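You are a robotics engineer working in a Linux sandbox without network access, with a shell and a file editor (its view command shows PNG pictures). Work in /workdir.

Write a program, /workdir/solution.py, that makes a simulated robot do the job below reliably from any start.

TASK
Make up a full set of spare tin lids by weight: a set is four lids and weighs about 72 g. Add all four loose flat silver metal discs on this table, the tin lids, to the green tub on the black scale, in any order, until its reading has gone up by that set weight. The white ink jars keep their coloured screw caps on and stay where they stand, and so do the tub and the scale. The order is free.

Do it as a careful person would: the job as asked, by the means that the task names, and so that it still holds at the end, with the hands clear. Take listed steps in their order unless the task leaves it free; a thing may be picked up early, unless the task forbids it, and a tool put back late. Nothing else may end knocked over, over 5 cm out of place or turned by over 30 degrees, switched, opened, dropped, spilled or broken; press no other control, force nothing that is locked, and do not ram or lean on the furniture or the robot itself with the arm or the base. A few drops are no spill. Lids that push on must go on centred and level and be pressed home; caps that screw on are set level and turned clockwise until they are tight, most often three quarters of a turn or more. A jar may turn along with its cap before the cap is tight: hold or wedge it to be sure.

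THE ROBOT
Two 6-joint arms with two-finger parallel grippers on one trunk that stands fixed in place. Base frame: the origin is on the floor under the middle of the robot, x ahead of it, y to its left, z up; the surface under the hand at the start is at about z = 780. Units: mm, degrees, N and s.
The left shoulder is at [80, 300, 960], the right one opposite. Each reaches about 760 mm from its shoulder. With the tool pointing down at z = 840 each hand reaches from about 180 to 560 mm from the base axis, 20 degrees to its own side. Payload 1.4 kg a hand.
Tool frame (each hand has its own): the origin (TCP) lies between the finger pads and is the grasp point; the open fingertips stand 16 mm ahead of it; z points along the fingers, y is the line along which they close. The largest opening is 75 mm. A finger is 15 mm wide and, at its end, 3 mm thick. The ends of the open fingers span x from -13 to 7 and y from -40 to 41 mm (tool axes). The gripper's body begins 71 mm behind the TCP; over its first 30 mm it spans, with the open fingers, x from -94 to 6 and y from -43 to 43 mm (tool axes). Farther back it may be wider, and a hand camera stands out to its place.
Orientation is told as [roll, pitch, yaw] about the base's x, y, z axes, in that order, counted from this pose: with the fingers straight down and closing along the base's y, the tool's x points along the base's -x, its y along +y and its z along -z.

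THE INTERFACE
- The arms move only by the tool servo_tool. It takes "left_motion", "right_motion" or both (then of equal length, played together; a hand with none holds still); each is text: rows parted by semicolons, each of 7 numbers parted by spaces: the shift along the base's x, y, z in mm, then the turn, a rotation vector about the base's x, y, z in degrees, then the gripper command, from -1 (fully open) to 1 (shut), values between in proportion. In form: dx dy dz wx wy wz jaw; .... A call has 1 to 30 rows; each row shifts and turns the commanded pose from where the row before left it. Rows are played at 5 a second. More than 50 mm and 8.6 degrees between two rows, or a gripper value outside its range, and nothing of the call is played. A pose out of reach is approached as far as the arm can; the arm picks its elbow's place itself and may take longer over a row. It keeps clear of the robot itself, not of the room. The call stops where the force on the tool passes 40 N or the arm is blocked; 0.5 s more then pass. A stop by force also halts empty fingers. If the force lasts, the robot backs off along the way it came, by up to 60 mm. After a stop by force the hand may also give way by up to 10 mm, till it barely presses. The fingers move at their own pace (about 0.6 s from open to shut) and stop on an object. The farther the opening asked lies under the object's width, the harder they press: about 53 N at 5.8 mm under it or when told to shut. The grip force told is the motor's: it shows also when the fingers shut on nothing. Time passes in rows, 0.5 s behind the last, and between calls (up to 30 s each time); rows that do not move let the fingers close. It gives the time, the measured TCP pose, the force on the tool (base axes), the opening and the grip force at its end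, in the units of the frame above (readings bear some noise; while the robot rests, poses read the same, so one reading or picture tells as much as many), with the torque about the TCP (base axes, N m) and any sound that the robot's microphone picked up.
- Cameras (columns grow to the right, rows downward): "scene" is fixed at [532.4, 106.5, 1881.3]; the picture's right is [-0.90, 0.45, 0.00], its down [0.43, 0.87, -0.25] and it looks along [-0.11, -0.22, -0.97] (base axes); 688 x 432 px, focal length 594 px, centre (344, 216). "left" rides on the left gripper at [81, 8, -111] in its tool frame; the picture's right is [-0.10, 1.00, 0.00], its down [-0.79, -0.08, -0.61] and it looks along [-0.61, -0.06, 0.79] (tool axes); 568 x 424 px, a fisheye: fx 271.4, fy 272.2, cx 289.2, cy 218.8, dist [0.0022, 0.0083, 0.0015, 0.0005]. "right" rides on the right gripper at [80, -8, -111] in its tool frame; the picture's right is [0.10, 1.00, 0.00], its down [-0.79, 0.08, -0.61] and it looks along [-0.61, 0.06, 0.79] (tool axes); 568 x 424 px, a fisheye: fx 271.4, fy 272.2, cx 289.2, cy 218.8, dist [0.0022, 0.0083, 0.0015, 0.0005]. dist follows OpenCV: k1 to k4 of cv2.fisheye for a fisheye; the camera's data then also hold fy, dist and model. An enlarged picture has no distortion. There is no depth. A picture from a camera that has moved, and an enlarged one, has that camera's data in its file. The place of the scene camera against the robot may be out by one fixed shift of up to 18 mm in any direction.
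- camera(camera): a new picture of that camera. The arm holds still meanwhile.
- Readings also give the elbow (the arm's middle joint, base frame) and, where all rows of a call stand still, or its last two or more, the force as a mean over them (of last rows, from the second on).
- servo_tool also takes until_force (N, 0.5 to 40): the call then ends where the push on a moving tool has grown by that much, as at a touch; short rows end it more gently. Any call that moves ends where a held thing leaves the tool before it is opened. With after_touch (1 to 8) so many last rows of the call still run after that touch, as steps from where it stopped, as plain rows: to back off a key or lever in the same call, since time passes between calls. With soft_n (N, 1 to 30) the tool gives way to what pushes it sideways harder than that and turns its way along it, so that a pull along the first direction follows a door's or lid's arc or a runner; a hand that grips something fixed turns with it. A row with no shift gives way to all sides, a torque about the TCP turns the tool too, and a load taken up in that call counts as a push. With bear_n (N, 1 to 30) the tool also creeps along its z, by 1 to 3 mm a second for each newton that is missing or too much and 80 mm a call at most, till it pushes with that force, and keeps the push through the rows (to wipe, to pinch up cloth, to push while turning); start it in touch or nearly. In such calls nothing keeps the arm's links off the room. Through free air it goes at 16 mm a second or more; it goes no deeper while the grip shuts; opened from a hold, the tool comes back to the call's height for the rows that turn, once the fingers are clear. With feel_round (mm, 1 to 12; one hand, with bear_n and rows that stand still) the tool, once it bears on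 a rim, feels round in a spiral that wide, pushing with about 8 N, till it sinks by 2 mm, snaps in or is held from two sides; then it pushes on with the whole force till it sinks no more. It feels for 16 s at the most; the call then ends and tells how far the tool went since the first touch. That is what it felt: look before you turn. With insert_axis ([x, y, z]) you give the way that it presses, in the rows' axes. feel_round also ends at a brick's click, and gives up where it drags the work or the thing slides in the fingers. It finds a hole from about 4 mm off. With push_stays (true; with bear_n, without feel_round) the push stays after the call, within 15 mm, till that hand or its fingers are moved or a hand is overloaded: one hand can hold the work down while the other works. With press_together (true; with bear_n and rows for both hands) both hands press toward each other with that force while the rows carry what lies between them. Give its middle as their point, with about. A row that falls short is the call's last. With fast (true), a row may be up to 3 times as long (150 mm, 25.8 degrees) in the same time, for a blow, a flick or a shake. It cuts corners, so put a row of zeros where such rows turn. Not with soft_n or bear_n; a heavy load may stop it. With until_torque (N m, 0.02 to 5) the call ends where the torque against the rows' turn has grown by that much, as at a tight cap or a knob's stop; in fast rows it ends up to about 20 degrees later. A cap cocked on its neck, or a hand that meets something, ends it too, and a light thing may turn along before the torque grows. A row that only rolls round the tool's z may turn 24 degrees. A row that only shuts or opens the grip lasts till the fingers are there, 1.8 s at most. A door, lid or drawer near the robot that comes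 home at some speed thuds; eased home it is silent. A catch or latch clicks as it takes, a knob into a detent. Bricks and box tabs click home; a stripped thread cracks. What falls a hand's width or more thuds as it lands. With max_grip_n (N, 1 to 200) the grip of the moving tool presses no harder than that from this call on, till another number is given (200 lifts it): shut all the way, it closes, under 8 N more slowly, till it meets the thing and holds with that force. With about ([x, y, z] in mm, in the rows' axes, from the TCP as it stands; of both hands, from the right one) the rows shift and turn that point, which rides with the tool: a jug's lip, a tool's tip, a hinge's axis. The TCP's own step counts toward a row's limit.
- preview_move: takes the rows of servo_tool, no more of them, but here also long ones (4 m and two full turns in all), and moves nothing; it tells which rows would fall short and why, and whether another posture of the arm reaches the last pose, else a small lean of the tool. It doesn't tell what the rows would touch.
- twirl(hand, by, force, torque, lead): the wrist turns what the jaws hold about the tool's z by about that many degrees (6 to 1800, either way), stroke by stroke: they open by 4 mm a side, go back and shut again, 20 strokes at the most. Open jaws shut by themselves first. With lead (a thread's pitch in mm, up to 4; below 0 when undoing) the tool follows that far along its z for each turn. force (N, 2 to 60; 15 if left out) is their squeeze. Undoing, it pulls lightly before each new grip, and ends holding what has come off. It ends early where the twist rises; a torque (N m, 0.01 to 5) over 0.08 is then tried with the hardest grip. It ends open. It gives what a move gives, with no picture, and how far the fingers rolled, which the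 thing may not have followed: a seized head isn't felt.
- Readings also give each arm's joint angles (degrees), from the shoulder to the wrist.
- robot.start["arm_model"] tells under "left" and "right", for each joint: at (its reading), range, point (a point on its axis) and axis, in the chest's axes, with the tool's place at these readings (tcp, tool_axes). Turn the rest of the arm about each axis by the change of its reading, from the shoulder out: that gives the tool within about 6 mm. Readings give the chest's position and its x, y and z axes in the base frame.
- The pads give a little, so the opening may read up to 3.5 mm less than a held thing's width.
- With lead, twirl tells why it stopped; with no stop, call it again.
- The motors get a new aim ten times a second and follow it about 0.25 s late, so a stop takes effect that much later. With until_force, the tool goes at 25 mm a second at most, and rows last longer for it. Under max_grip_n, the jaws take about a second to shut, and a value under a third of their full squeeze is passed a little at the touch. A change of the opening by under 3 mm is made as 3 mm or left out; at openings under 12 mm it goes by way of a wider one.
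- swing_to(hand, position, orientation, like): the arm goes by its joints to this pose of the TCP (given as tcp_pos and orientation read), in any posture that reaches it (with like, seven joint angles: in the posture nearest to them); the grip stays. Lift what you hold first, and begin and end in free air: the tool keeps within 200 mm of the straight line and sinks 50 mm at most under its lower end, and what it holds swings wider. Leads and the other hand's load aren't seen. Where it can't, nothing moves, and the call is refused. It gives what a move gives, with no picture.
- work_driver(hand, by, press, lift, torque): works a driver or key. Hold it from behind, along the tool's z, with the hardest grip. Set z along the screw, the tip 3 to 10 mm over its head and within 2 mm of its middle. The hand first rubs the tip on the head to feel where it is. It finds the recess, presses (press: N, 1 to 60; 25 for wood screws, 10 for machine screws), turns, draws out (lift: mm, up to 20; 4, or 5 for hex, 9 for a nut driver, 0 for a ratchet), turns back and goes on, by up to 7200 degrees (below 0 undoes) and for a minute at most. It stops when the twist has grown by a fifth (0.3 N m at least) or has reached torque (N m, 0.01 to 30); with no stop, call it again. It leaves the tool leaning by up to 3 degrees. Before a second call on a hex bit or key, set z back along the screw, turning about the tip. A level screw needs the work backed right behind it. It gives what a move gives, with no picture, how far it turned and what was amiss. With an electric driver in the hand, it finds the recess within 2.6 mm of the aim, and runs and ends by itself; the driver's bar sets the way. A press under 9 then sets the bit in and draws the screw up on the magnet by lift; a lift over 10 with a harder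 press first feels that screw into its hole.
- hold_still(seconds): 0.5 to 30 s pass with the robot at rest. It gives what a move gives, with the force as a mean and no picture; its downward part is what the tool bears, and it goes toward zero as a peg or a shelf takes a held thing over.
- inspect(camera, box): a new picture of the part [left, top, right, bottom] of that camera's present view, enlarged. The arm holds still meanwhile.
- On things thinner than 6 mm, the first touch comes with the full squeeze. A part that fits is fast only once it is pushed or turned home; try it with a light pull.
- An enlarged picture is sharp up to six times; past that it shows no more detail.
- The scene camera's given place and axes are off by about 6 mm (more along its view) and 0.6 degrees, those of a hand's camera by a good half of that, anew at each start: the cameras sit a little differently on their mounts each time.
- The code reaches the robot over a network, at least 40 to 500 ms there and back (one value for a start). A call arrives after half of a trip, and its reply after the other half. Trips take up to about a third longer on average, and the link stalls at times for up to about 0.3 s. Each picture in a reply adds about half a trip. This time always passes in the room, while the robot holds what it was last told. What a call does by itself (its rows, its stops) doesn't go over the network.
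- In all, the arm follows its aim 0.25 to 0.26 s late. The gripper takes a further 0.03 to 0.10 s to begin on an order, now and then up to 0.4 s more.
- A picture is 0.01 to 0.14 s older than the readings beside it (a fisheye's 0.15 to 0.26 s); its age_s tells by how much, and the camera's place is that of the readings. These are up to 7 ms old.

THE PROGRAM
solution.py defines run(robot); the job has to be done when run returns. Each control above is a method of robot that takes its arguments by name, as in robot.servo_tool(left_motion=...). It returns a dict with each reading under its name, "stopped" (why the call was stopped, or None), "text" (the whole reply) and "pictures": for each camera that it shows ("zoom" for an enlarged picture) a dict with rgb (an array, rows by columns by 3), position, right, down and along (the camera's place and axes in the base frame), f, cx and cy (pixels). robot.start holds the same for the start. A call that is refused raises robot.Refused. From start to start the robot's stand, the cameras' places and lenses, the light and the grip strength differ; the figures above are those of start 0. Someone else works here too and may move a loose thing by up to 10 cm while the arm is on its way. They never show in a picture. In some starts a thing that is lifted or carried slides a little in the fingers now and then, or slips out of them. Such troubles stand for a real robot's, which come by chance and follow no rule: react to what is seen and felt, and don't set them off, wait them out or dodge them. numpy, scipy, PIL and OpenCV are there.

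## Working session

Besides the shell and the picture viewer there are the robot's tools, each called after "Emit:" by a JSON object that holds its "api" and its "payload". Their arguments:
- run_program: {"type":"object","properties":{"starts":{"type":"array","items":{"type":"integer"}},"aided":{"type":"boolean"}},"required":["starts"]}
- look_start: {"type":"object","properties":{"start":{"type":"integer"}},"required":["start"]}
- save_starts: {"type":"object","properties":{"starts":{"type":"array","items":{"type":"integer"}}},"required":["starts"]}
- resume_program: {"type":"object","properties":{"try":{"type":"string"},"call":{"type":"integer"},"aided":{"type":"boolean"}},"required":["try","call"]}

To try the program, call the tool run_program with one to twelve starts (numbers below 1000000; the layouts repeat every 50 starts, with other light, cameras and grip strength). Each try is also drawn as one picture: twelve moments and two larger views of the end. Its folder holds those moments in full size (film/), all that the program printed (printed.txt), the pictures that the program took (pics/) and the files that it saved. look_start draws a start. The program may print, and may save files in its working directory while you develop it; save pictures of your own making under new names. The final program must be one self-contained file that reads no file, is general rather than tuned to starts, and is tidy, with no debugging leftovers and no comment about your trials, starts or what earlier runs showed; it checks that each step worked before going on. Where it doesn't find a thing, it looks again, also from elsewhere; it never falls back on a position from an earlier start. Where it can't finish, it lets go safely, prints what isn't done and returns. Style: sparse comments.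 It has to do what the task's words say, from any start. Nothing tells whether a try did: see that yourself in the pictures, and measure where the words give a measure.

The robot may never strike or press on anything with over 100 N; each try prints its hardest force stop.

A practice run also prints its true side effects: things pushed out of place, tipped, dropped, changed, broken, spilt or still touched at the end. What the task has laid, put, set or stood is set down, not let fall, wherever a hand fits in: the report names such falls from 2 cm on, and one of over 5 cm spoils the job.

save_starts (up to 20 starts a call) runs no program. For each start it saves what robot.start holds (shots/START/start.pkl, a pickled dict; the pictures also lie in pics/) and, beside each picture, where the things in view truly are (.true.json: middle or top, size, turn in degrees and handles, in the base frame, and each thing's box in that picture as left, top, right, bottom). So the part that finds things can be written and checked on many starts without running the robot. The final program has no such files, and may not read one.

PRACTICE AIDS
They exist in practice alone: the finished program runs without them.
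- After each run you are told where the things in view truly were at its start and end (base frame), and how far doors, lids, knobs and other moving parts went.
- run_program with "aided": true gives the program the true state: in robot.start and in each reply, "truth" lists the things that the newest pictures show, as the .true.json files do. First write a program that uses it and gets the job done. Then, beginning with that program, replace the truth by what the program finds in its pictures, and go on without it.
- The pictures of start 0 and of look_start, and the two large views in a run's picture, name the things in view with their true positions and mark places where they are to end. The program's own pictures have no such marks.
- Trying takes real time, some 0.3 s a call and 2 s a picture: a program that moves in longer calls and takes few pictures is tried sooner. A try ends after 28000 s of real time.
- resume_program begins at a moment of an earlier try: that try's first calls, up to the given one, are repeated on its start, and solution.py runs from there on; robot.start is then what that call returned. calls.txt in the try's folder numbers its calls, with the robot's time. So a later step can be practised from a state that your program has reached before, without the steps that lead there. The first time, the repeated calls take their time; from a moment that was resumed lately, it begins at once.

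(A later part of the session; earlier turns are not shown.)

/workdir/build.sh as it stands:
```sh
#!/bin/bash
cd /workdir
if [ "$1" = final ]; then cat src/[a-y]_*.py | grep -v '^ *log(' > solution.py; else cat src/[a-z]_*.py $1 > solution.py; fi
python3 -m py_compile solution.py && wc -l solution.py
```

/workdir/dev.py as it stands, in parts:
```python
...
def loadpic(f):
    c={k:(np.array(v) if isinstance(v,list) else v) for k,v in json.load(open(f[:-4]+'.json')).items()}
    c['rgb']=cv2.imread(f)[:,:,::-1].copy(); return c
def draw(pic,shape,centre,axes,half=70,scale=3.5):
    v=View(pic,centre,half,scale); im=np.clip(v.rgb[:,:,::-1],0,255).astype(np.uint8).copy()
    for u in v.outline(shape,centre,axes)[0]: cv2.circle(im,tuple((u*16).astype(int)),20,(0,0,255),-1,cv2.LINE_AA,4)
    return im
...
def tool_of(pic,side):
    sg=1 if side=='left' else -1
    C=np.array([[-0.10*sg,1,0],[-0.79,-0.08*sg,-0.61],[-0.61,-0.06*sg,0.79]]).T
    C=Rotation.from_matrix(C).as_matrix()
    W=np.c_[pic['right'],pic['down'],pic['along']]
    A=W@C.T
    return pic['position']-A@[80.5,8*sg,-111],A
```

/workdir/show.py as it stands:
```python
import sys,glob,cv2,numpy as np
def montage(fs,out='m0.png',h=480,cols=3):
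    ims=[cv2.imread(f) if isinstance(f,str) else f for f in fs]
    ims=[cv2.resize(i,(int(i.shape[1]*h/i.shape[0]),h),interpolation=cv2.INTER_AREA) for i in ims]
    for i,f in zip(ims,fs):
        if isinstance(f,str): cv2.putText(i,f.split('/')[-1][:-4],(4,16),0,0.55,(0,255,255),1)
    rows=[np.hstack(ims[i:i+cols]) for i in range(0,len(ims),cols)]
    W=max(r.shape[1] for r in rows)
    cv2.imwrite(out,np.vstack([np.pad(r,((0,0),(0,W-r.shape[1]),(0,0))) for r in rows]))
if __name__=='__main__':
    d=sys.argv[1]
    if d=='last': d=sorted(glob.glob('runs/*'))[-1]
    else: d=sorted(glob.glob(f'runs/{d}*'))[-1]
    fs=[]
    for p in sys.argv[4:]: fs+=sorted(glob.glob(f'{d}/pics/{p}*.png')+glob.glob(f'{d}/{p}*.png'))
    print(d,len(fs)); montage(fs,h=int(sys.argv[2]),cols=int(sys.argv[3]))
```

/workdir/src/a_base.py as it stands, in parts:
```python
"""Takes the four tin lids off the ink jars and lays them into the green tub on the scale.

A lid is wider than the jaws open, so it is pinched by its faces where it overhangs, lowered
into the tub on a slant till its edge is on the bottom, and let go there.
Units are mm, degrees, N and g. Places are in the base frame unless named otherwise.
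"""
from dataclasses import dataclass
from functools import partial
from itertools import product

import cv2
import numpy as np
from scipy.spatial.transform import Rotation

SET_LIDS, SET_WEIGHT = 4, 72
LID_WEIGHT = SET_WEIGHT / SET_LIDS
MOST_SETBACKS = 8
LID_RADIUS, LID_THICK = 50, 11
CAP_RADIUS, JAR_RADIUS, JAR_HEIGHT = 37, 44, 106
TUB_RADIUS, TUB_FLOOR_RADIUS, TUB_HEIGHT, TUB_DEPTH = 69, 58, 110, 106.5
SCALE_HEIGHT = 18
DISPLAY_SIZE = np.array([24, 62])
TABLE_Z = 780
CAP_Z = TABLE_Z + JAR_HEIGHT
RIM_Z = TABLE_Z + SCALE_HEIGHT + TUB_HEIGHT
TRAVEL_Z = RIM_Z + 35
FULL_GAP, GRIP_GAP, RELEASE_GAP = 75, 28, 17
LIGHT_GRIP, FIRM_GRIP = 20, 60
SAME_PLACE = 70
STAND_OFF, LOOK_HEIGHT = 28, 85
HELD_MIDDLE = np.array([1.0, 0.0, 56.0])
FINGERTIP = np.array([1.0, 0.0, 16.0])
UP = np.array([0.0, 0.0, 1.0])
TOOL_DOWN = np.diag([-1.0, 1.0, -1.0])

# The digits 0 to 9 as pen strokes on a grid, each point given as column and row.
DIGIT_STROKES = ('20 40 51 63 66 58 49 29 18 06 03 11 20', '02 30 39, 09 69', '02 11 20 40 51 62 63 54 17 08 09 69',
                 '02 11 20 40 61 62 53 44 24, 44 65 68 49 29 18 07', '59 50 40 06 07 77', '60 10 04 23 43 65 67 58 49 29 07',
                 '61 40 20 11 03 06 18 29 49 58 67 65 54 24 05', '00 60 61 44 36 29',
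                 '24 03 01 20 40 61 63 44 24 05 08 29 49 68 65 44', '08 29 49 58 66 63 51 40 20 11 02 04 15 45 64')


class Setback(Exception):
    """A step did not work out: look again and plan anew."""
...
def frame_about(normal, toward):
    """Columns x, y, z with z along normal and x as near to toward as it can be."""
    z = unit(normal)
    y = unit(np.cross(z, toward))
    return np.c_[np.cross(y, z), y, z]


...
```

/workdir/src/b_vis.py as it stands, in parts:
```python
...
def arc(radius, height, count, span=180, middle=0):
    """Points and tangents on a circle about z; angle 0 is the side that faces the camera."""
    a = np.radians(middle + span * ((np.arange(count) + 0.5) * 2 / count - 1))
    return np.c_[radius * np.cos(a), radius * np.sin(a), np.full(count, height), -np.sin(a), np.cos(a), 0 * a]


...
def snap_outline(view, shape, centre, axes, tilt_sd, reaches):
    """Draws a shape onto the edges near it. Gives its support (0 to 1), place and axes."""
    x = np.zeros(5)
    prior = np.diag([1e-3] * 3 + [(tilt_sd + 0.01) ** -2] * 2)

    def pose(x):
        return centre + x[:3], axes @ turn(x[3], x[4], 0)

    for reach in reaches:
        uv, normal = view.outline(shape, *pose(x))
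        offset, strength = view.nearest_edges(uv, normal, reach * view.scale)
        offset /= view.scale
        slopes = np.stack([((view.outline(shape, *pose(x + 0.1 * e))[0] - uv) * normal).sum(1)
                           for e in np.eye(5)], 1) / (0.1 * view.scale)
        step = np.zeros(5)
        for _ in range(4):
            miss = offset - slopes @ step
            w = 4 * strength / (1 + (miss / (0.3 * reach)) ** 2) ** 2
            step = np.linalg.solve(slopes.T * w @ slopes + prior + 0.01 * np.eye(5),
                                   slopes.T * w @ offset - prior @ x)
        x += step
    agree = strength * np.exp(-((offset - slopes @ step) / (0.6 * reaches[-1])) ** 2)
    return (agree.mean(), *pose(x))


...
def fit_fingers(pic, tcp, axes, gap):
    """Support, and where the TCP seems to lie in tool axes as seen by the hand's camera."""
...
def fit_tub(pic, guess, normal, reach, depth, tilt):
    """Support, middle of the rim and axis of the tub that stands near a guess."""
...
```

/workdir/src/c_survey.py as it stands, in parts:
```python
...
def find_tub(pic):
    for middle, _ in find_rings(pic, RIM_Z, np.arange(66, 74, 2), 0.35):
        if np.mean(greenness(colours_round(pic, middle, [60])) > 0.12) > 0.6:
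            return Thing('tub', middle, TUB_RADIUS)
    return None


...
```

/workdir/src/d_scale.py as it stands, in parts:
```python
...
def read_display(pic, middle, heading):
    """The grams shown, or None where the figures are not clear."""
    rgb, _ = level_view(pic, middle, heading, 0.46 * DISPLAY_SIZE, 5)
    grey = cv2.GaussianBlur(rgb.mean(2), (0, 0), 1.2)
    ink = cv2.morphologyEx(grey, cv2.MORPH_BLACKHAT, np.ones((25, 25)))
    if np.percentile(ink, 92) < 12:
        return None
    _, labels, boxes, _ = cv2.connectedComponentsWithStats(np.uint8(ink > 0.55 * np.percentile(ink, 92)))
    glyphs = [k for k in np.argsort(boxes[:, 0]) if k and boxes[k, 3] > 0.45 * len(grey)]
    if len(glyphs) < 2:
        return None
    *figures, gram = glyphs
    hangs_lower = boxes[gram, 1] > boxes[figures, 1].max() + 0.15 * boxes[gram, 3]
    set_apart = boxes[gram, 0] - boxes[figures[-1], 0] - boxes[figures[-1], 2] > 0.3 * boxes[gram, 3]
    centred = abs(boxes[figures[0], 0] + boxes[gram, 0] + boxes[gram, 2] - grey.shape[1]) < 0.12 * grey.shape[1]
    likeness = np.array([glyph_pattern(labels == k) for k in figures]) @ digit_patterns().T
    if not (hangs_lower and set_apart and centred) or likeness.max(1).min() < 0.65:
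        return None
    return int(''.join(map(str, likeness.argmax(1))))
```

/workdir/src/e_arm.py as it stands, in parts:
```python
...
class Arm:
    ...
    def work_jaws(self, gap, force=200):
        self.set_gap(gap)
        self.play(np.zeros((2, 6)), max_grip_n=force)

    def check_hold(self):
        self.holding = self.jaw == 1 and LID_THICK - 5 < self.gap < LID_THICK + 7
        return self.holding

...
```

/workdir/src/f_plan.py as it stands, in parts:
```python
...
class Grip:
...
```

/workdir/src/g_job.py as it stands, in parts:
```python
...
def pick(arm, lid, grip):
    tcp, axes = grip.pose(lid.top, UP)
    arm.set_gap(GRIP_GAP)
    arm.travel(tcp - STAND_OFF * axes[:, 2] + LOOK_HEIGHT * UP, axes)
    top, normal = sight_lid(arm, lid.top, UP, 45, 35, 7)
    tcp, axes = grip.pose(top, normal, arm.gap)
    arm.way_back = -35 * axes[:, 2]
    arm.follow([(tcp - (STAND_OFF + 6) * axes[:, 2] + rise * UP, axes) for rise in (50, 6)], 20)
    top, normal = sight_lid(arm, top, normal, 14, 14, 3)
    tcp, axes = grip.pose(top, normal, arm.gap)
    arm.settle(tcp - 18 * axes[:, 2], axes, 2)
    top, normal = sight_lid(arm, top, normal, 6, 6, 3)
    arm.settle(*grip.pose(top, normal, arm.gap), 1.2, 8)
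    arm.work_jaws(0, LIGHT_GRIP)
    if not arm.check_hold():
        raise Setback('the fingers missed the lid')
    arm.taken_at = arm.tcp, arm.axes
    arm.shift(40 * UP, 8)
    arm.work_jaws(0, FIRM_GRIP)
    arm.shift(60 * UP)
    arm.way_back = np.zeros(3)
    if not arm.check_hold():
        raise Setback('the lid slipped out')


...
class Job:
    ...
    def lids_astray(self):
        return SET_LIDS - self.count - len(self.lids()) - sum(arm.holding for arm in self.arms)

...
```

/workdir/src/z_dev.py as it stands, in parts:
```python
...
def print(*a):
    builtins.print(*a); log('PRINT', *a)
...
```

```bash
cd /workdir && python3 summ.py 025
```

```text
025_start1140 shift tub 1 jar 0 hand reads 0 lid 0.45 tub 0.7 fing [0.81, 0.88, 0.9] foot 0 4 4 6 [] 
025_start1242 shift tub 0 jar 0 hand reads 0 lid 0.63 tub 0.73 fing [0.81, 0.92, 0.88] foot 3 1 2 7 [] 
025_start129 shift tub 0 jar 0 hand reads 0 lid 0.52 tub 0.76 fing [0.78, 0.9, 0.91] foot 1 0 6 6 [] 
025_start1343 shift tub 0 jar 0 hand reads 0 lid 0.63 tub 0.7 fing [0.81, 0.91, 0.93] foot 4 3 4 6 [] 
025_start231 shift tub 0 jar 0 hand reads 0 lid 0.66 tub 0.75 fing [0.83, 0.92, 0.87] foot 6 6 1 6 [] 
025_start332 shift tub 0 jar 0 hand reads 0 lid 0.53 tub 0.67 fing [0.73, 0.9, 0.89] foot 2 6 2 4 [] 
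025_start433 shift tub 1 jar 0 hand reads 0 lid 0.48 tub 0.76 fing [0.87, 0.83, 0.77, 0.68, 0.76] foot 0 0 5 7 [] 
025_start534 shift tub 1 jar 0 hand reads 0 lid 0.57 tub 0.72 fing [0.84, 0.83, 0.81, 0.68, 0.84] foot 6 0 10 4 [] 
025_start636 shift tub 0 jar 0 hand reads 0 lid 0.53 tub 0.7 fing [0.64, 0.83, 0.75, 0.68, 0.86] foot 3 7 5 4 [] 
025_start737 shift tub 0 jar 0 hand reads 0 lid 0.53 tub 0.78 fing [0.75, 0.88, 0.93] foot 5 5 3 4 [] 
025_start838 shift tub 1 jar 0 hand reads 0 lid 0.59 tub 0.79 fing [0.84, 0.93] foot 6 3 2 7 [] 
025_start939 shift tub 1 jar 0 hand reads 5 lid 0.59 tub 0.76 fing [0.71, 0.84, 0.91] foot 2 3 3 7 [] 
```

```bash
cd /workdir && cat > t14.py <<'EOF'
exec(open('dev.py').read())
d='runs/019_start26'
fs=[f for f in sorted(glob.glob(d+'/pics/*.png')) if '/000_' not in f]
idx=[i for i,f in enumerate(fs) if f.endswith('scene.png')]
for i in idx:
    p=loadpic(fs[i]); print(fs[i][-14:],find_tub(p).top)
sel=[]
for i in idx[:4]: sel+=fs[i+5:i+9]
montage(sel,h=300,cols=4)
EOF
python3 t14.py
```

```text
/011_scene.png [558. -92. 908.]
/048_scene.png [568. -92. 908.]
/087_scene.png [568. -92. 908.]
/122_scene.png [568. -90. 908.]
/160_scene.png [568. -92. 908.]
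```

View /workdir/m0.png

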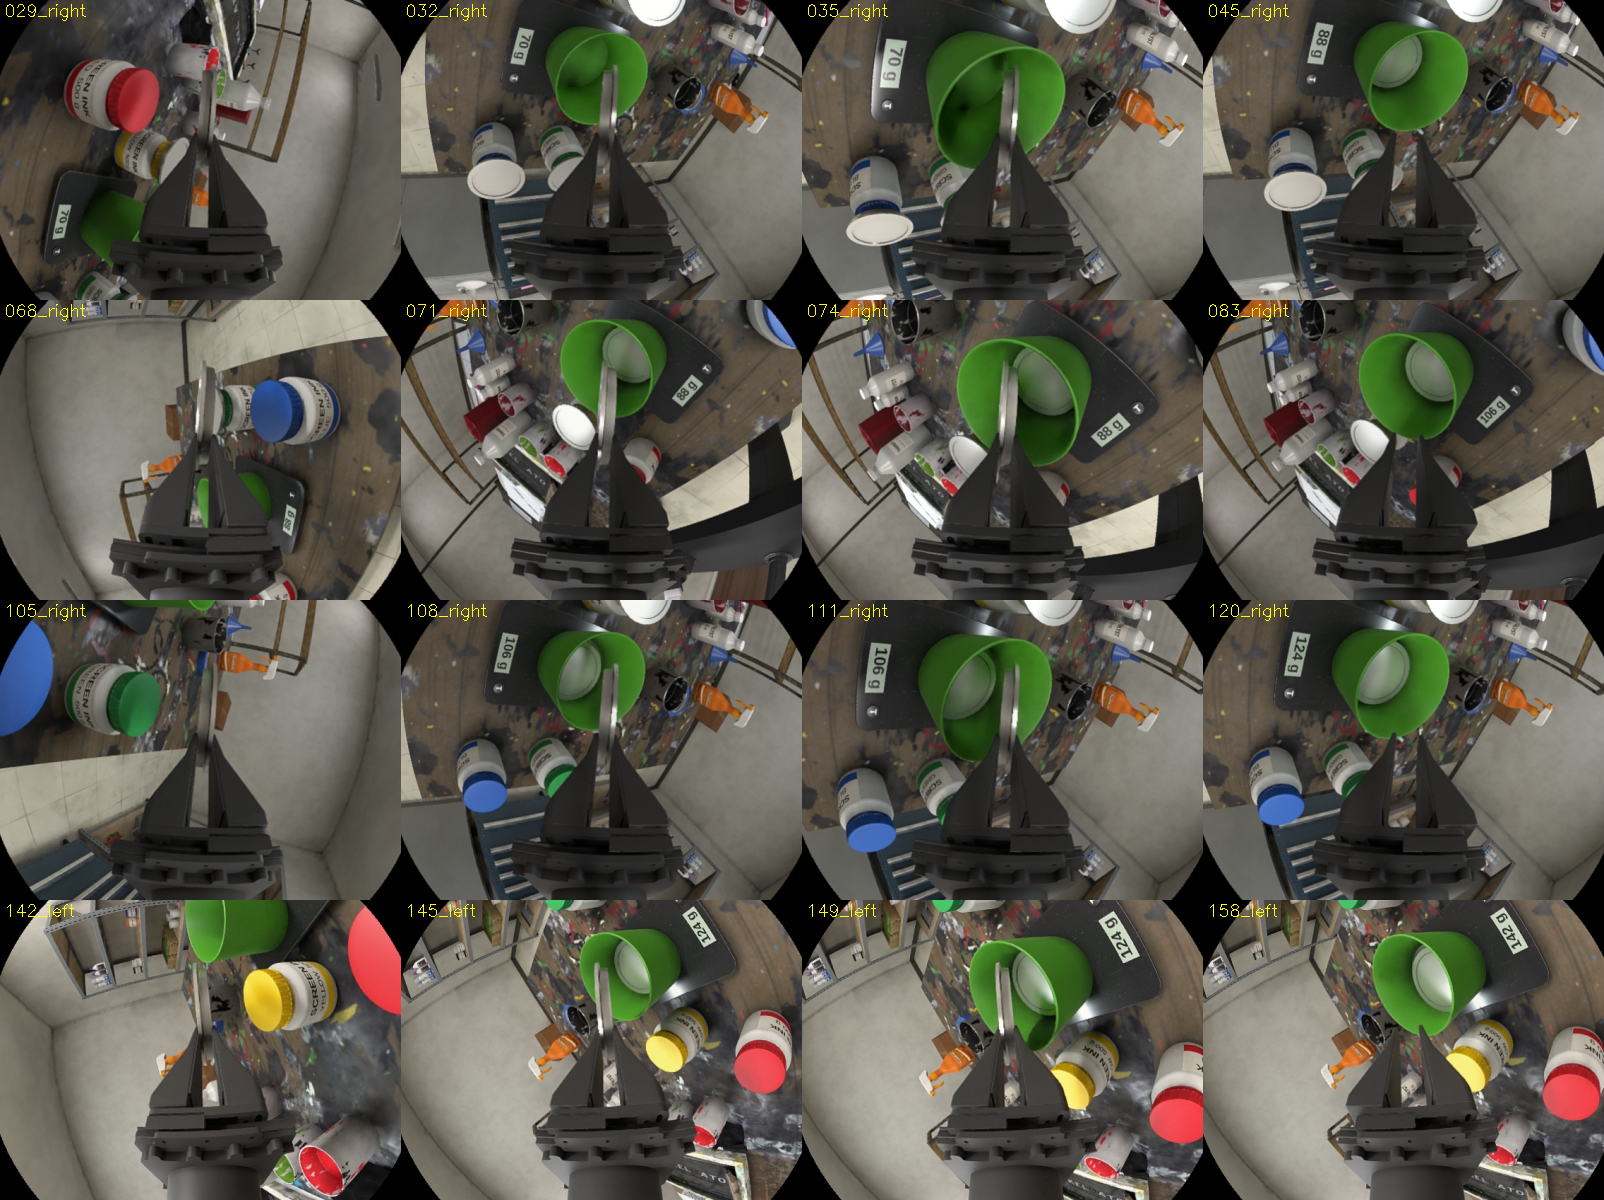

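```bash
cd /workdir && cat > t15.py <<'EOF'
exec(open('dev.py').read())
ims=[]
for d,a,b in (('019_start26','032','035'),('019_start26','108','111')):
    g=(np.array([558,-92,908.]),UP)
    for f,bd in ((a,(45,35,7)),(b,(10,10,3))):
        p=loadpic(f'runs/{d}/pics/{f}_right.png'); s,c,n=fit_tub(p,*g,*bd); g=(c,n)
        print(d,f,round(s,2),c,np.degrees(n[:2]),'tcp',tool_of(p,'right')[0])
        ims.append(draw(p,arc(69,0,90),c,frame_about(n,[1,0,0]),90,2.4))
for f in ('004','006','009'):
    import os
    if os.path.exists(f'runs/019_start26/pics/{f}_right.png'):
        p=loadpic(f'runs/019_start26/pics/{f}_right.png'); t,A=tool_of(p,'right'); print(f,fit_fingers(p,t,A,75))
montage(ims,h=400,cols=4)
EOF
python3 t15.py; grep -E "fit_fing" runs/021_start26/log.txt;  awk '/>> put/{n++} n==1' runs/021_start26/log.txt | grep -E "fit_tub|right \[|let go" | head -12 | cut -c1-120; sed -n 24,42p runs/019_start26/calls.txt | tr '\n' ';'
```

```text
019_start26 032 0.8 [568.6 -91.9 927.1] [-2.9  0.1] tcp [ 497.5 -103.8 1046. ]
019_start26 035 0.8 [565.2 -93.5 923.1] [-2.9  0.4] tcp [536.  -95.  962.2]
019_start26 108 0.81 [576.3 -89.9 930. ] [-3.3  0.7] tcp [ 500.5 -116.4 1030.7]
019_start26 111 0.71 [577.1 -89.9 923.8] [-3.9  1.8] tcp [ 532.8 -102.3  976.1]
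004 (np.float64(0.6949029579844612), array([-0.2,  0.4, -5.2]))
006 (np.float64(0.8000989590597819), array([-0.6,  0.3, -3.3]))
    fit_fingers -> (0.70, [ 0.3  0.9 -5.1])
    fit_fingers -> (0.81, [ 0.  -0.4 -4.4])
    fit_fingers -> (0.72, [-0.9  1.2 -3. ])
    fit_fingers -> (0.64, [-0.1  0.7 -3. ])
    fit_fingers -> (0.93, [-0.   1.   9.8])
  [35] t65.5 right [ 494.5 -102.3 1049. ] gap 9.9 F [-3.9 -1.3 -3. ] q [22. 19. 73. 57. 99. 89.] 
    fit_tub -> (0.78, [571.1 -91.2 923.9], n[-2.9  0.3])
  [37] t67.2 right [ 514.  -102.5 1026.1] gap 9.9 F [-0.4 -0.2  1.1] q [ 22.  21.  76.  52. 101.  89.] 
  [38] t68.9 right [537.3 -97.1 961.4] gap 9.9 F [-0.7  0.8  0.9] q [ 22.  27.  83.  39. 101.  89.] 
    fit_tub -> (0.79, [568.  -93.2 919.5], n[-3.   0.3])
  [40] t71.3 right [538.9 -96.2 936.4] gap 9.9 F [-4.2 -0.8  0.9] q [ 22.  28.  87.  34. 101.  89.] 
  [41] t72.8 right [544.9 -93.2 921.5] gap 9.9 F [-0.9  0.4  1.9] q [ 22.  30.  87.  31. 101.  88.] 
  [42] t74.1 right [548.8 -93.3 909.5] gap 9.9 F [-0.9  0.3  0.6] q [ 22.  32.  87.  29. 101.  88.] 
    let go [-1.5 -1.9  2.7]
  [43] t75.4 right [548.4 -93.  908.7] gap 17.1 F [-3.  -2.1  0.3] q [ 22.  32.  87.  29. 101.  88.] 
  [44] t77.4 right [539.9 -95.5 920. ] gap 17.1 F [ 3.7  1.6 -1.2] q [ 22.  30.  88.  32. 101.  88.] 
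  [45] t80.7 right [ 501.2 -110.9 1021.5] gap 17.1 F [ 0.8  0.  -2.1] q [ 22.  19.  80.  51. 101.  88.] 
24 37.8 s camera;25 42.7 s servo_tool;26 42.9 s camera;27 44.4 s servo_tool;28 46.1 s servo_tool;29 46.5 s camera;30 48.5 s servo_tool;31 50.1 s servo_tool;32 51.3 s servo_tool;33 52.4 s servo_tool;34 53.7 s servo_tool;35 55.8 s servo_tool;36 57.9 s servo_tool;37 58.1 s camera;38 63.1 s servo_tool;39 63.2 s camera;40 64.1 s inspect;41 70.0 s servo_tool;42 70.2 s camera;
```

View /workdir/m0.png

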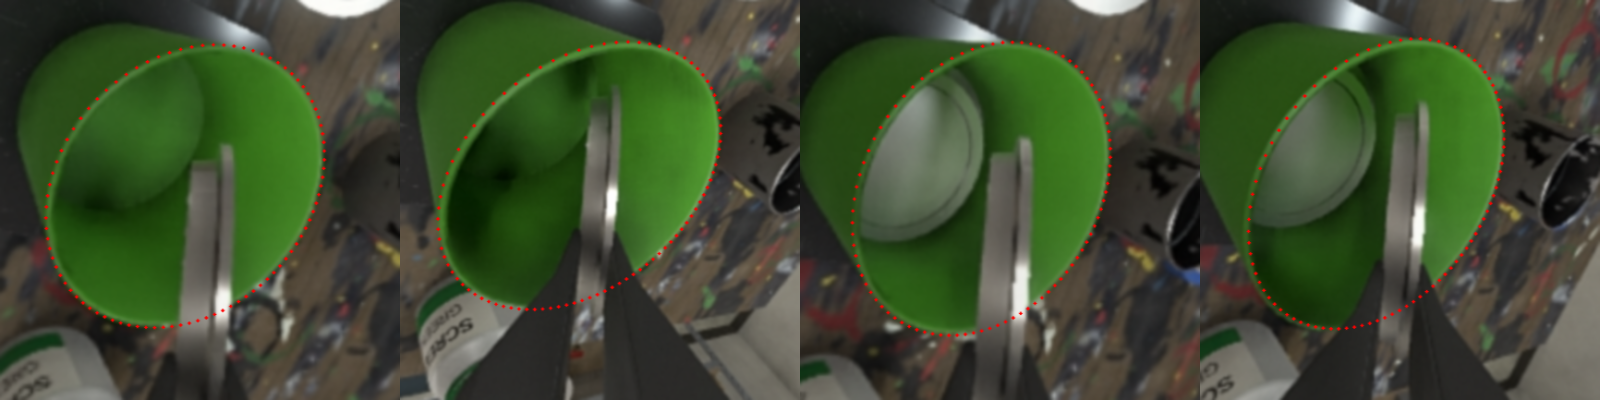

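```bash
cd /workdir && cat > solution.py <<'EOF'
def run(robot):
    s=robot.start
    print(s['right_tcp_pos'],s['right_orientation'],s['right_contact_force'],s['right_finger_gap'])
    r=robot.camera(camera='right')
    for t in r['truth']:
        if t['name']=='green tub' or t['name']=='tin lid' and t['tilt']>5: print(t['name'],t['centre'],t['tilt'])
EOF
```

```text
(no output)
```

Emit:
{"api": "resume_program", "payload": {"try": "019_start26", "call": 32, "aided": true}}

```text
start 26: the program ran to its end; ended at 52 s after 1 calls; force stops 0; side effects: tin lid is still touched; picture: runs/026_start26/film.png
truly, at the start (base frame, mm): tin lid middle [440.0, 100.0, 892.0], turned -90.0 degrees; green tub middle [568.0, -100.0, 853.0], turned -90.0 degrees; tin lid middle [440.0, -300.0, 892.0], turned -90.0 degrees; tin lid middle [590.0, 50.0, 892.0], turned -90.0 degrees; tin lid middle [590.0, -300.0, 892.0], turned -90.0 degrees; lid middle [440.0, -300.0, 878.0], turned -90.0 degrees; blue ink jar middle [440.0, -300.0, 831.0], turned -90.0 degrees; lid middle [440.0, 100.0, 878.0], turned -90.0 degrees; red ink jar middle [440.0, 100.0, 831.0], turned -90.0 degrees; ink scale tare button middle [464.0, -155.0, 799.0], slid to -0.0 (shut 0.0, open 2.0); red ink pot middle [615.0, 285.0, 828.0], turned -10.0 degrees; black rag middle [634.0, 400.0, 789.0], its own corners [[565.0, 348.0, 780.0], [700.0, 342.0, 780.0], [706.0, 466.0, 780.0], [552.0, 464.0, 784.0]], 74% lying open; lid middle [590.0, -300.0, 878.0], turned -90.0 degrees; green ink jar middle [590.0, -300.0, 831.0], turned -90.0 degrees; lid middle [590.0, 50.0, 878.0], turned -90.0 degrees; yellow ink jar middle [590.0, 50.0, 831.0], turned -90.0 degrees
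truly, at the end (base frame, mm): tin lid middle [580.0, -100.0, 857.0], turned -106.0 degrees; green tub middle [568.0, -100.0, 853.0], turned -90.0 degrees; tin lid middle [440.0, -300.0, 892.0], turned -90.0 degrees; tin lid middle [590.0, 50.0, 892.0], turned -90.0 degrees; tin lid middle [590.0, -300.0, 892.0], turned -90.0 degrees; ink scale middle [550.0, -100.0, 789.0], turned -90.0 degrees; ink scale tare button middle [464.0, -155.0, 799.0], slid to -0.0 (shut 0.0, open 2.0); lid middle [590.0, 50.0, 878.0], turned -90.0 degrees; yellow ink jar middle [590.0, 50.0, 831.0], turned -90.0 degrees; lid middle [590.0, -300.0, 878.0], turned -90.0 degrees; green ink jar middle [590.0, -300.0, 831.0], turned -90.0 degrees; lid middle [440.0, 100.0, 878.0], turned -90.0 degrees; lid middle [440.0, -300.0, 878.0], turned -90.0 degrees; red ink jar middle [440.0, 100.0, 831.0], turned -90.0 degrees; blue ink jar middle [440.0, -300.0, 831.0], turned -90.0 degrees; black ink pot middle [830.0, -80.0, 823.0], turned -90.0 degrees
truly, parts that move: ink scale tare button slides from 0 (shut) to 2 (open) mm: -0 at the start, -0 to -0 on the way, -0 at the end
[549.1, -92.2, 913.3] [32.3, -10.1, -72.7] [-1.4, -1.2, 1.0] 9.9
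tin lid [580.0, -100.0, 857.0] 61
green tub [568.0, -100.0, 853.0] 0
```

Emit:
{"api": "resume_program", "payload": {"try": "019_start26", "call": 33, "aided": true}}

```text
start 26: the program ran to its end; ended at 53 s after 1 calls; force stops 0; side effects: tin lid is still touched; picture: runs/027_start26/film.png
truly, at the start (base frame, mm): tin lid middle [440.0, 100.0, 892.0], turned -90.0 degrees; green tub middle [568.0, -100.0, 853.0], turned -90.0 degrees; tin lid middle [440.0, -300.0, 892.0], turned -90.0 degrees; tin lid middle [590.0, 50.0, 892.0], turned -90.0 degrees; tin lid middle [590.0, -300.0, 892.0], turned -90.0 degrees; lid middle [440.0, -300.0, 878.0], turned -90.0 degrees; blue ink jar middle [440.0, -300.0, 831.0], turned -90.0 degrees; lid middle [440.0, 100.0, 878.0], turned -90.0 degrees; red ink jar middle [440.0, 100.0, 831.0], turned -90.0 degrees; ink scale tare button middle [464.0, -155.0, 799.0], slid to -0.0 (shut 0.0, open 2.0); red ink pot middle [615.0, 285.0, 828.0], turned -10.0 degrees; black rag middle [634.0, 400.0, 789.0], its own corners [[565.0, 348.0, 780.0], [700.0, 342.0, 780.0], [706.0, 466.0, 780.0], [552.0, 464.0, 784.0]], 74% lying open; lid middle [590.0, -300.0, 878.0], turned -90.0 degrees; green ink jar middle [590.0, -300.0, 831.0], turned -90.0 degrees; lid middle [590.0, 50.0, 878.0], turned -90.0 degrees; yellow ink jar middle [590.0, 50.0, 831.0], turned -90.0 degrees
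truly, at the end (base frame, mm): tin lid middle [581.0, -100.0, 856.0], turned -106.0 degrees; green tub middle [568.0, -100.0, 853.0], turned -90.0 degrees; tin lid middle [440.0, -300.0, 892.0], turned -90.0 degrees; tin lid middle [590.0, 50.0, 892.0], turned -90.0 degrees; tin lid middle [590.0, -300.0, 892.0], turned -90.0 degrees; ink scale middle [550.0, -100.0, 789.0], turned -90.0 degrees; ink scale tare button middle [464.0, -155.0, 799.0], slid to -0.0 (shut 0.0, open 2.0); lid middle [590.0, 50.0, 878.0], turned -90.0 degrees; yellow ink jar middle [590.0, 50.0, 831.0], turned -90.0 degrees; green ink jar middle [590.0, -300.0, 831.0], turned -90.0 degrees; lid middle [440.0, 100.0, 878.0], turned -90.0 degrees; lid middle [440.0, -300.0, 878.0], turned -90.0 degrees; red ink jar middle [440.0, 100.0, 831.0], turned -90.0 degrees; blue ink jar middle [440.0, -300.0, 831.0], turned -90.0 degrees; black ink pot middle [830.0, -80.0, 823.0], turned -90.0 degrees; stained mixing pot middle [835.0, 200.0, 823.0], turned 70.0 degrees
truly, parts that move: ink scale tare button slides from 0 (shut) to 2 (open) mm: -0 at the start, -0 to -0 on the way, -0 at the end
[549.7, -91.8, 912.0] [32.4, -10.1, -72.7] [-0.3, -0.8, 1.5] 9.9
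tin lid [581.0, -100.0, 856.0] 61
green tub [568.0, -100.0, 853.0] 0
```

Emit:
{"api": "resume_program", "payload": {"try": "019_start26", "call": 34, "aided": true}}

```text
start 26: the program ran to its end; ended at 54 s after 1 calls; force stops 0; side effects: none; picture: runs/028_start26/film.png
truly, at the start (base frame, mm): tin lid middle [440.0, 100.0, 892.0], turned -90.0 degrees; green tub middle [568.0, -100.0, 853.0], turned -90.0 degrees; tin lid middle [440.0, -300.0, 892.0], turned -90.0 degrees; tin lid middle [590.0, 50.0, 892.0], turned -90.0 degrees; tin lid middle [590.0, -300.0, 892.0], turned -90.0 degrees; lid middle [440.0, -300.0, 878.0], turned -90.0 degrees; blue ink jar middle [440.0, -300.0, 831.0], turned -90.0 degrees; lid middle [440.0, 100.0, 878.0], turned -90.0 degrees; red ink jar middle [440.0, 100.0, 831.0], turned -90.0 degrees; ink scale tare button middle [464.0, -155.0, 799.0], slid to -0.0 (shut 0.0, open 2.0); red ink pot middle [615.0, 285.0, 828.0], turned -10.0 degrees; black rag middle [634.0, 400.0, 789.0], its own corners [[565.0, 348.0, 780.0], [700.0, 342.0, 780.0], [706.0, 466.0, 780.0], [552.0, 464.0, 784.0]], 74% lying open; lid middle [590.0, -300.0, 878.0], turned -90.0 degrees; green ink jar middle [590.0, -300.0, 831.0], turned -90.0 degrees; lid middle [590.0, 50.0, 878.0], turned -90.0 degrees; yellow ink jar middle [590.0, 50.0, 831.0], turned -90.0 degrees
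truly, at the end (base frame, mm): tin lid middle [579.0, -97.0, 807.0], turned -130.0 degrees; green tub middle [579.0, -98.0, 853.0], turned -90.0 degrees; tin lid middle [440.0, -300.0, 892.0], turned -90.0 degrees; tin lid middle [590.0, 50.0, 892.0], turned -90.0 degrees; tin lid middle [590.0, -300.0, 892.0], turned -90.0 degrees; ink scale middle [550.0, -100.0, 789.0], turned -90.0 degrees; ink scale tare button middle [464.0, -155.0, 799.0], slid to -0.0 (shut 0.0, open 2.0); lid middle [590.0, 50.0, 878.0], turned -90.0 degrees; yellow ink jar middle [590.0, 50.0, 831.0], turned -90.0 degrees; green ink jar middle [590.0, -300.0, 831.0], turned -90.0 degrees; lid middle [440.0, 100.0, 878.0], turned -90.0 degrees; lid middle [440.0, -300.0, 878.0], turned -90.0 degrees; red ink jar middle [440.0, 100.0, 831.0], turned -90.0 degrees; blue ink jar middle [440.0, -300.0, 831.0], turned -90.0 degrees; black ink pot middle [830.0, -80.0, 823.0], turned -90.0 degrees; stained mixing pot middle [835.0, 200.0, 823.0], turned 70.0 degrees
truly, parts that move: ink scale tare button slides from 0 (shut) to 2 (open) mm: -0 at the start, -0 to -0 on the way, -0 at the end
[549.6, -91.7, 912.1] [32.4, -10.1, -72.7] [0.0, -0.7, 1.5] 16.8
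green tub [579.0, -98.0, 853.0] 0
```

Emit:
{"api": "resume_program", "payload": {"try": "019_start26", "call": 35, "aided": true}}

```text
start 26: the program ran to its end; ended at 56 s after 1 calls; force stops 0; side effects: none; picture: runs/029_start26/film.png
truly, at the start (base frame, mm): tin lid middle [440.0, 100.0, 892.0], turned -90.0 degrees; green tub middle [568.0, -100.0, 853.0], turned -90.0 degrees; tin lid middle [440.0, -300.0, 892.0], turned -90.0 degrees; tin lid middle [590.0, 50.0, 892.0], turned -90.0 degrees; tin lid middle [590.0, -300.0, 892.0], turned -90.0 degrees; lid middle [440.0, -300.0, 878.0], turned -90.0 degrees; blue ink jar middle [440.0, -300.0, 831.0], turned -90.0 degrees; lid middle [440.0, 100.0, 878.0], turned -90.0 degrees; red ink jar middle [440.0, 100.0, 831.0], turned -90.0 degrees; ink scale tare button middle [464.0, -155.0, 799.0], slid to -0.0 (shut 0.0, open 2.0); red ink pot middle [615.0, 285.0, 828.0], turned -10.0 degrees; black rag middle [634.0, 400.0, 789.0], its own corners [[565.0, 348.0, 780.0], [700.0, 342.0, 780.0], [706.0, 466.0, 780.0], [552.0, 464.0, 784.0]], 74% lying open; lid middle [590.0, -300.0, 878.0], turned -90.0 degrees; green ink jar middle [590.0, -300.0, 831.0], turned -90.0 degrees; lid middle [590.0, 50.0, 878.0], turned -90.0 degrees; yellow ink jar middle [590.0, 50.0, 831.0], turned -90.0 degrees
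truly, at the end (base frame, mm): tin lid middle [579.0, -97.0, 807.0], turned -130.0 degrees; green tub middle [579.0, -98.0, 853.0], turned -90.0 degrees; tin lid middle [440.0, -300.0, 892.0], turned -90.0 degrees; tin lid middle [590.0, 50.0, 892.0], turned -90.0 degrees; tin lid middle [590.0, -300.0, 892.0], turned -90.0 degrees; ink scale middle [550.0, -100.0, 789.0], turned -90.0 degrees; ink scale tare button middle [464.0, -155.0, 799.0], slid to -0.0 (shut 0.0, open 2.0); lid middle [590.0, 50.0, 878.0], turned -90.0 degrees; yellow ink jar middle [590.0, 50.0, 831.0], turned -90.0 degrees; lid middle [440.0, -300.0, 878.0], turned -90.0 degrees; green ink jar middle [590.0, -300.0, 831.0], turned -90.0 degrees; lid middle [440.0, 100.0, 878.0], turned -90.0 degrees; blue ink jar middle [440.0, -300.0, 831.0], turned -90.0 degrees; red ink jar middle [440.0, 100.0, 831.0], turned -90.0 degrees; black ink pot middle [830.0, -80.0, 823.0], turned -90.0 degrees; stained mixing pot middle [835.0, 200.0, 823.0], turned 70.0 degrees
truly, parts that move: ink scale tare button slides from 0 (shut) to 2 (open) mm: -0 at the start, -0 to -0 on the way, -0 at the end
[539.9, -95.8, 922.5] [31.8, -10.1, -72.6] [2.4, 0.4, -0.6] 16.8
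green tub [579.0, -98.0, 853.0] 0
```

```bash
cd /workdir && python3 - <<'EOF'
def sub(f, a, b, n=1):
    s=open(f).read(); assert s.count(a)==1, (f,a,s.count(a))
    open(f,'w').write(s.replace(a,b))
f='src/d_scale.py'
sub(f,"""    if not (hangs_lower and set_apart and centred) or likeness.max(1).min() < 0.65:
        return None
    return int(''.join(map(str, likeness.argmax(1))))
""","""    if hangs_lower and set_apart and centred and likeness.max(1).min() > 0.65:
        return int(''.join(map(str, likeness.argmax(1))))
    return None
""")
f='src/a_base.py'
s=open(f).read()
i=s.index('SET_LIDS, SET_WEIGHT'); j=s.index('# The digits')
s='''"""Takes the four tin lids off the ink jars and lays them into the green tub on the scale.

A lid is wider than the jaws open, so it is pinched by its faces where it overhangs, lowered
into the tub on a slant till its edge is at the bottom, and let go there. The scale is read
before the first lid and after each one.
Units are mm, degrees, N and g. Places are in the base frame unless named otherwise.
"""
from dataclasses import dataclass
from functools import partial
from itertools import product

import cv2
import numpy as np
from scipy.spatial.transform import Rotation

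SET_LIDS, SET_WEIGHT = 4, 72
LID_WEIGHT = SET_WEIGHT / SET_LIDS
LID_RADIUS, LID_THICK = 50, 11
CAP_RADIUS, JAR_RADIUS, JAR_HEIGHT = 37, 44, 106
TUB_RADIUS, TUB_FLOOR_RADIUS, TUB_HEIGHT, TUB_DEPTH = 69, 58, 110, 106.5
SCALE_HEIGHT = 18
DISPLAY_SIZE = np.array([24, 62])
TABLE_Z = 780
CAP_Z = TABLE_Z + JAR_HEIGHT
RIM_Z = TABLE_Z + SCALE_HEIGHT + TUB_HEIGHT

TRAVEL_Z = RIM_Z + 35
FULL_GAP, GRIP_GAP, RELEASE_GAP = 75, 28, 17
LIGHT_GRIP, FIRM_GRIP = 20, 60
STAND_OFF, LOOK_HEIGHT = 28, 85
SAME_PLACE = 70
MOST_SETBACKS = 8

UP = np.array([0.0, 0.0, 1.0])
TOOL_DOWN = np.diag([-1.0, 1.0, -1.0])
FINGERTIP = np.array([1.0, 0.0, 16.0])  # in tool axes
HELD_MIDDLE = np.array([1.0, 0.0, 56.0])  # of a pinched lid, in tool axes

'''+s[j:]
s=s.replace("""DIGIT_STROKES = ('20 40 51 63 66 58 49 29 18 06 03 11 20', '02 30 39, 09 69', '02 11 20 40 51 62 63 54 17 08 09 69',
                 '02 11 20 40 61 62 53 44 24, 44 65 68 49 29 18 07', '59 50 40 06 07 77', '60 10 04 23 43 65 67 58 49 29 07',
                 '61 40 20 11 03 06 18 29 49 58 67 65 54 24 05', '00 60 61 44 36 29',
                 '24 03 01 20 40 61 63 44 24 05 08 29 49 68 65 44', '08 29 49 58 66 63 51 40 20 11 02 04 15 45 64')
""","""DIGIT_STROKES = (
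    '20 40 51 63 66 58 49 29 18 06 03 11 20', '02 30 39, 09 69',
    '02 11 20 40 51 62 63 54 17 08 09 69', '02 11 20 40 61 62 53 44 24, 44 65 68 49 29 18 07',
    '59 50 40 06 07 77', '60 10 04 23 43 65 67 58 49 29 07',
    '61 40 20 11 03 06 18 29 49 58 67 65 54 24 05', '00 60 61 44 36 29',
    '24 03 01 20 40 61 63 44 24 05 08 29 49 68 65 44', '08 29 49 58 66 63 51 40 20 11 02 04 15 45 64')
""")
open(f,'w').write(s)
EOF
./build.sh final; awk 'length>120{print FILENAME": "FNR": "length}' solution.py; python3 -m pyflakes solution.py 2>&1 | head; python3 - <<'EOF'
import re,ast
s=open('/workdir/solution.py').read()
t=ast.parse(s)
names=[n.name for n in ast.walk(t) if isinstance(n,(ast.FunctionDef,ast.ClassDef))]+[n.id for a in t.body if isinstance(a,ast.Assign) for n in ast.walk(a) if isinstance(n,ast.Name) and isinstance(n.ctx,ast.Store)]
print([n for n in names if len(re.findall(r'\b'+n+r'\b',s))<2])
EOF
sed -n '/^class Arm/,/^# ----.*grips/p' solution.py
```

```text
970 solution.py
python3.13: No module named pyflakes
['run']
class Arm:
    def __init__(self, robot, side):
        self.robot, self.side = robot, side
        self.chain = Chain(robot.start, side)
        self.base = self.chain.points[0]
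        self.jaw = -1
        self.camera_error = None
        self.parked = False
        self.holding = False
        self.taken_at = None
        self.way_back = np.zeros(3)
        self.note(robot.start)

    def note(self, reply):
        self.tcp = np.array(reply[f'{self.side}_tcp_pos'])
        self.axes = Rotation.from_euler('xyz', reply[f'{self.side}_orientation'], degrees=True).as_matrix() @ TOOL_DOWN
        self.joints = np.array(reply[f'{self.side}_joint angles'])[self.chain.moving]
        self.gap = reply[f'{self.side}_finger_gap']

    def play(self, rows, **options):
        self.parked = False
        for first in range(0, len(rows), 30):
            text = ';'.join(' '.join(f'{v:.3f}' for v in (*row, self.jaw)) for row in rows[first:first + 30])
            reply = self.robot.servo_tool(**{f'{self.side}_motion': text}, **options)
            self.note(reply)
            if reply['stopped']:
                raise Setback(f'the {self.side} arm was stopped: {reply["stopped"]}')

    def follow(self, poses, step=35):
        rows, tcp, axes = [], self.tcp, self.axes
        for next_tcp, next_axes in poses:
            row = np.r_[next_tcp - tcp, turn_between(axes, next_axes)]
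            count = int(max(np.linalg.norm(row[:3]) / step, np.linalg.norm(row[3:]) / 7)) + 1
            rows += [row / count] * count
            tcp, axes = next_tcp, next_axes
        self.play(rows + [np.zeros(6)])

    def shift(self, by, step=35):
        self.follow([(self.tcp + by, self.axes)], step)

    def settle(self, tcp, axes, within, step=15, tries=4):
        """Goes to a pose, then makes up what the soft joints have left of the way."""
        self.follow([(tcp, axes)], step)
        for _ in range(tries):
            if np.linalg.norm(tcp - self.tcp) > within:
                self.shift(0.85 * (tcp - self.tcp), step)
        if np.linalg.norm(tcp - self.tcp) > within + 5:
            raise Setback(f'the {self.side} hand did not get to its place')

    def lowest(self, tcps, axes):
        points = loaded_hand_points(LID_THICK) if self.holding else hand_points(FULL_GAP)
        return placed(points, tcps, axes)[..., 2].min(-1)

    def travel(self, tcp, axes):
        """Goes by even turns of the joints, with the hand and its load above all that stands on the table."""
        joints, spare = self.chain.solve(tcp[None], axes[None])
        if spare[0] < 0:
            raise Setback(f'a place is out of the {self.side} arm\'s reach')
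        rise = TRAVEL_Z - self.lowest(self.tcp, self.axes)
        if rise > 8:
            self.shift((rise + 8) * UP)
        count = int(np.abs(joints[0] - self.joints).max() / 4.5) + 2
        tcps, turns, _ = self.chain.forward(np.linspace(self.joints, joints[0], count)[1:])
        tcps[:, 2] += np.maximum(0, TRAVEL_Z - self.lowest(tcps, turns))
        self.follow(zip(tcps, turns), 45)
        if np.linalg.norm(tcps[-1] - self.tcp) > 35:
            raise Setback(f'the {self.side} hand did not get to its place')

    def set_gap(self, gap):
        """The jaws follow with the next move."""
        self.jaw = 1 - 2 * gap / FULL_GAP

    def work_jaws(self, gap, force=200):
        self.set_gap(gap)
        self.play(np.zeros((2, 6)), max_grip_n=force)

    def check_hold(self):
        self.holding = self.jaw == 1 and LID_THICK - 5 < self.gap < LID_THICK + 7
        return self.holding

    def grip_roll(self):
        return 90 * np.sign(self.axes[2, 1])

    def park(self, pitch, roll):
        outward = turn(0, 0, 50 * np.sign(self.base[1]))
        tcp = np.r_[(self.base + 350 * outward[:, 0])[:2], TRAVEL_Z + 110]
        self.travel(tcp, outward @ attitude(pitch, roll))
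        self.parked = True

    def withdraw(self):
        """Backs out from among the things and parks, keeping a lid that it holds."""
        if not self.check_hold() and self.jaw == 1:
            self.work_jaws(RELEASE_GAP)
        way, self.way_back = self.way_back, np.zeros(3)
        if way.any() and self.lowest(self.tcp, self.axes) < RIM_Z:
            self.shift(way, 10)
        if not self.parked:
            self.park(45, self.grip_roll() if self.holding else 0)

    def point_at(self, spot):
        """Points the fingers, and with them the camera, at a spot from above, if the arm reaches."""
        for pitch in (90, 75, 60):
            axes = heading_frame(bearing(spot - self.base)) @ attitude(pitch, 0)
            tcp = spot - 190 * axes[:, 2]
            if self.chain.solve(tcp[None], axes[None])[1][0] > 8:
                self.set_gap(FULL_GAP)
                self.travel(tcp, axes)
                return True
        return False

    def look(self):
        pic = take_picture(self.robot, self.side)
        return dict(pic, position=pic['position'] - self.axes @ self.camera_error)

    def calibrate(self):
        """Finds the fingertips in the hand's own picture, and so how its camera sits."""
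        fits = []
        for pitch, roll in ((25, 0), (25, 60), (25, -60), (50, 0)):
            self.park(pitch, roll)
            fits.append(fit_fingers(take_picture(self.robot, self.side), self.tcp, self.axes, self.gap))
            if fits[-1][0] > 0.84:
                break
        best = max(support for support, _ in fits)
        errors = [error for support, error in fits if support > max(0.5, best - 0.06)]
        self.camera_error = np.mean(errors, 0) if errors else np.zeros(3)


# ---------------------------------------------------------------- grips and ways into the tub
```

```bash
cd /workdir && python3 - <<'EOF'
def sub(f, a, b, n=1):
    s=open(f).read(); assert s.count(a)==n, (f,a,s.count(a))
    open(f,'w').write(s.replace(a,b))
f='src/e_arm.py'
sub(f,"        self.holding = False\n","")
sub(f,"""    def check_hold(self):
        self.holding = self.jaw == 1 and LID_THICK - 5 < self.gap < LID_THICK + 7
        return self.holding
""","""    @property
    def holding(self):
        return self.jaw == 1 and LID_THICK - 5 < self.gap < LID_THICK + 7
""")
sub(f,"""        if not self.check_hold() and self.jaw == 1:
            self.work_jaws(RELEASE_GAP)
""","""        if self.jaw == 1 and not self.holding:
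            self.work_jaws(max(RELEASE_GAP, self.gap + 8))
""")
sub(f,"within, step=15, tries=4):","within, step=15):")
sub(f,"range(tries)","range(4)")
sub('src/g_job.py',"arm.check_hold()","arm.holding",3)
EOF
cat > x4.py <<'EOF'

_C = {'pick': 0, 'tub': 0}
_pose = Grip.pose
def _p(self, top, normal, gap=GRIP_GAP):
    t, A = _pose(self, top, normal, gap)
    if _C['pick'] == 1: t = t - 16 * A[:, 2]
    return t, A
Grip.pose = _p
_pick = pick
def pick(*a):
    _C['pick'] += 1
    return _pick(*a)
_st = sight_tub
def sight_tub(*a):
    _C['tub'] += 1
    if _C['tub'] in (1, 3): raise Setback('forced')
    return _st(*a)
EOF
./build.sh x4.py
```

```text
1060 solution.py
```

Emit:
{"api": "run_program", "payload": {"starts": [45,46], "aided": true}}

```text
start 45: the program ran to its end; ended at 314 s after 162 calls; force stops 0; side effects: none; picture: runs/030_start45/film.png
truly, at the start (base frame, mm): tin lid middle [440.0, 150.0, 892.0], turned -90.0 degrees; green tub middle [568.0, -50.0, 853.0], turned -90.0 degrees; tin lid middle [440.0, -250.0, 892.0], turned -90.0 degrees; tin lid middle [590.0, 100.0, 892.0], turned -90.0 degrees; tin lid middle [590.0, -250.0, 892.0], turned -90.0 degrees; lid middle [440.0, -250.0, 878.0], turned -90.0 degrees; lid middle [440.0, 150.0, 878.0], turned -90.0 degrees; blue ink jar middle [440.0, -250.0, 831.0], turned -90.0 degrees; red ink jar middle [440.0, 150.0, 831.0], turned -90.0 degrees; red ink pot middle [615.0, 335.0, 828.0], turned -10.0 degrees; ink scale tare button middle [464.0, -105.0, 799.0], slid to -0.0 (shut 0.0, open 2.0); lid middle [590.0, 100.0, 878.0], turned -90.0 degrees; yellow ink jar middle [590.0, 100.0, 831.0], turned -90.0 degrees; lid middle [590.0, -250.0, 878.0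], turned -90.0 degrees; green ink jar middle [590.0, -250.0, 831.0], turned -90.0 degrees; black rag middle [634.0, 450.0, 789.0], its own corners [[565.0, 398.0, 780.0], [700.0, 392.0, 780.0], [706.0, 516.0, 780.0], [552.0, 514.0, 784.0]], 74% lying open
truly, at the end (base frame, mm): tin lid middle [573.0, -48.0, 829.0], turned -106.0 degrees; green tub middle [568.0, -50.0, 853.0], turned -90.0 degrees; tin lid middle [563.0, -54.0, 807.0], turned -36.0 degrees; tin lid middle [561.0, -44.0, 840.0], turned -73.0 degrees; lid middle [440.0, -250.0, 878.0], turned -90.0 degrees; blue ink jar middle [440.0, -250.0, 831.0], turned -90.0 degrees
truly, parts that move: ink scale tare button slides from 0 (shut) to 2 (open) mm: -0 at the start, -0 to -0 on the way, -0 at the end
Setback: the fingers missed the lid.
Setback: forced.
Setback: forced.
Done: 4 of 4 lids are in the tub, and the reading has gone up by 72 g.

start 46: the program ran to its end; ended at 338 s after 171 calls; force stops 0; side effects: none; picture: runs/030_start46/film.png
truly, at the start (base frame, mm): tin lid middle [440.0, 150.0, 892.0], turned -90.0 degrees; green tub middle [568.0, -50.0, 853.0], turned -90.0 degrees; tin lid middle [440.0, -250.0, 892.0], turned -90.0 degrees; tin lid middle [590.0, 100.0, 892.0], turned -90.0 degrees; tin lid middle [590.0, -250.0, 892.0], turned -90.0 degrees; lid middle [440.0, -250.0, 878.0], turned -90.0 degrees; lid middle [440.0, 150.0, 878.0], turned -90.0 degrees; blue ink jar middle [440.0, -250.0, 831.0], turned -90.0 degrees; red ink jar middle [440.0, 150.0, 831.0], turned -90.0 degrees; red ink pot middle [615.0, 335.0, 828.0], turned -10.0 degrees; ink scale tare button middle [464.0, -105.0, 799.0], slid to -0.0 (shut 0.0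, open 2.0); lid middle [590.0, 100.0, 878.0], turned -90.0 degrees; yellow ink jar middle [590.0, 100.0, 831.0], turned -90.0 degrees; lid middle [590.0, -250.0, 878.0], turned -90.0 degrees; green ink jar middle [590.0, -250.0, 831.0], turned -90.0 degrees; black rag middle [634.0, 450.0, 789.0], its own corners [[565.0, 398.0, 780.0], [700.0, 392.0, 780.0], [706.0, 516.0, 780.0], [552.0, 514.0, 784.0]], 74% lying open
truly, at the end (base frame, mm): tin lid middle [564.0, -48.0, 829.0], turned -108.0 degrees; green tub middle [567.0, -50.0, 853.0], turned -90.0 degrees; tin lid middle [569.0, -54.0, 807.0], turned -50.0 degrees; tin lid middle [561.0, -44.0, 840.0], turned -74.0 degrees; tin lid middle [574.0, -48.0, 818.0], turned -104.0 degrees; lid middle [440.0, -250.0, 878.0], turned -90.0 degrees; blue ink jar middle [440.0, -250.0, 831.0], turned -90.0 degrees
truly, parts that move: ink scale tare button slides from 0 (shut) to 2 (open) mm: -0 at the start, -0 to -0 on the way, -0 at the end
Setback: the fingers missed the lid.
Setback: forced.
Setback: forced.
Done: 4 of 4 lids are in the tub, and the reading has gone up by 72 g.
```

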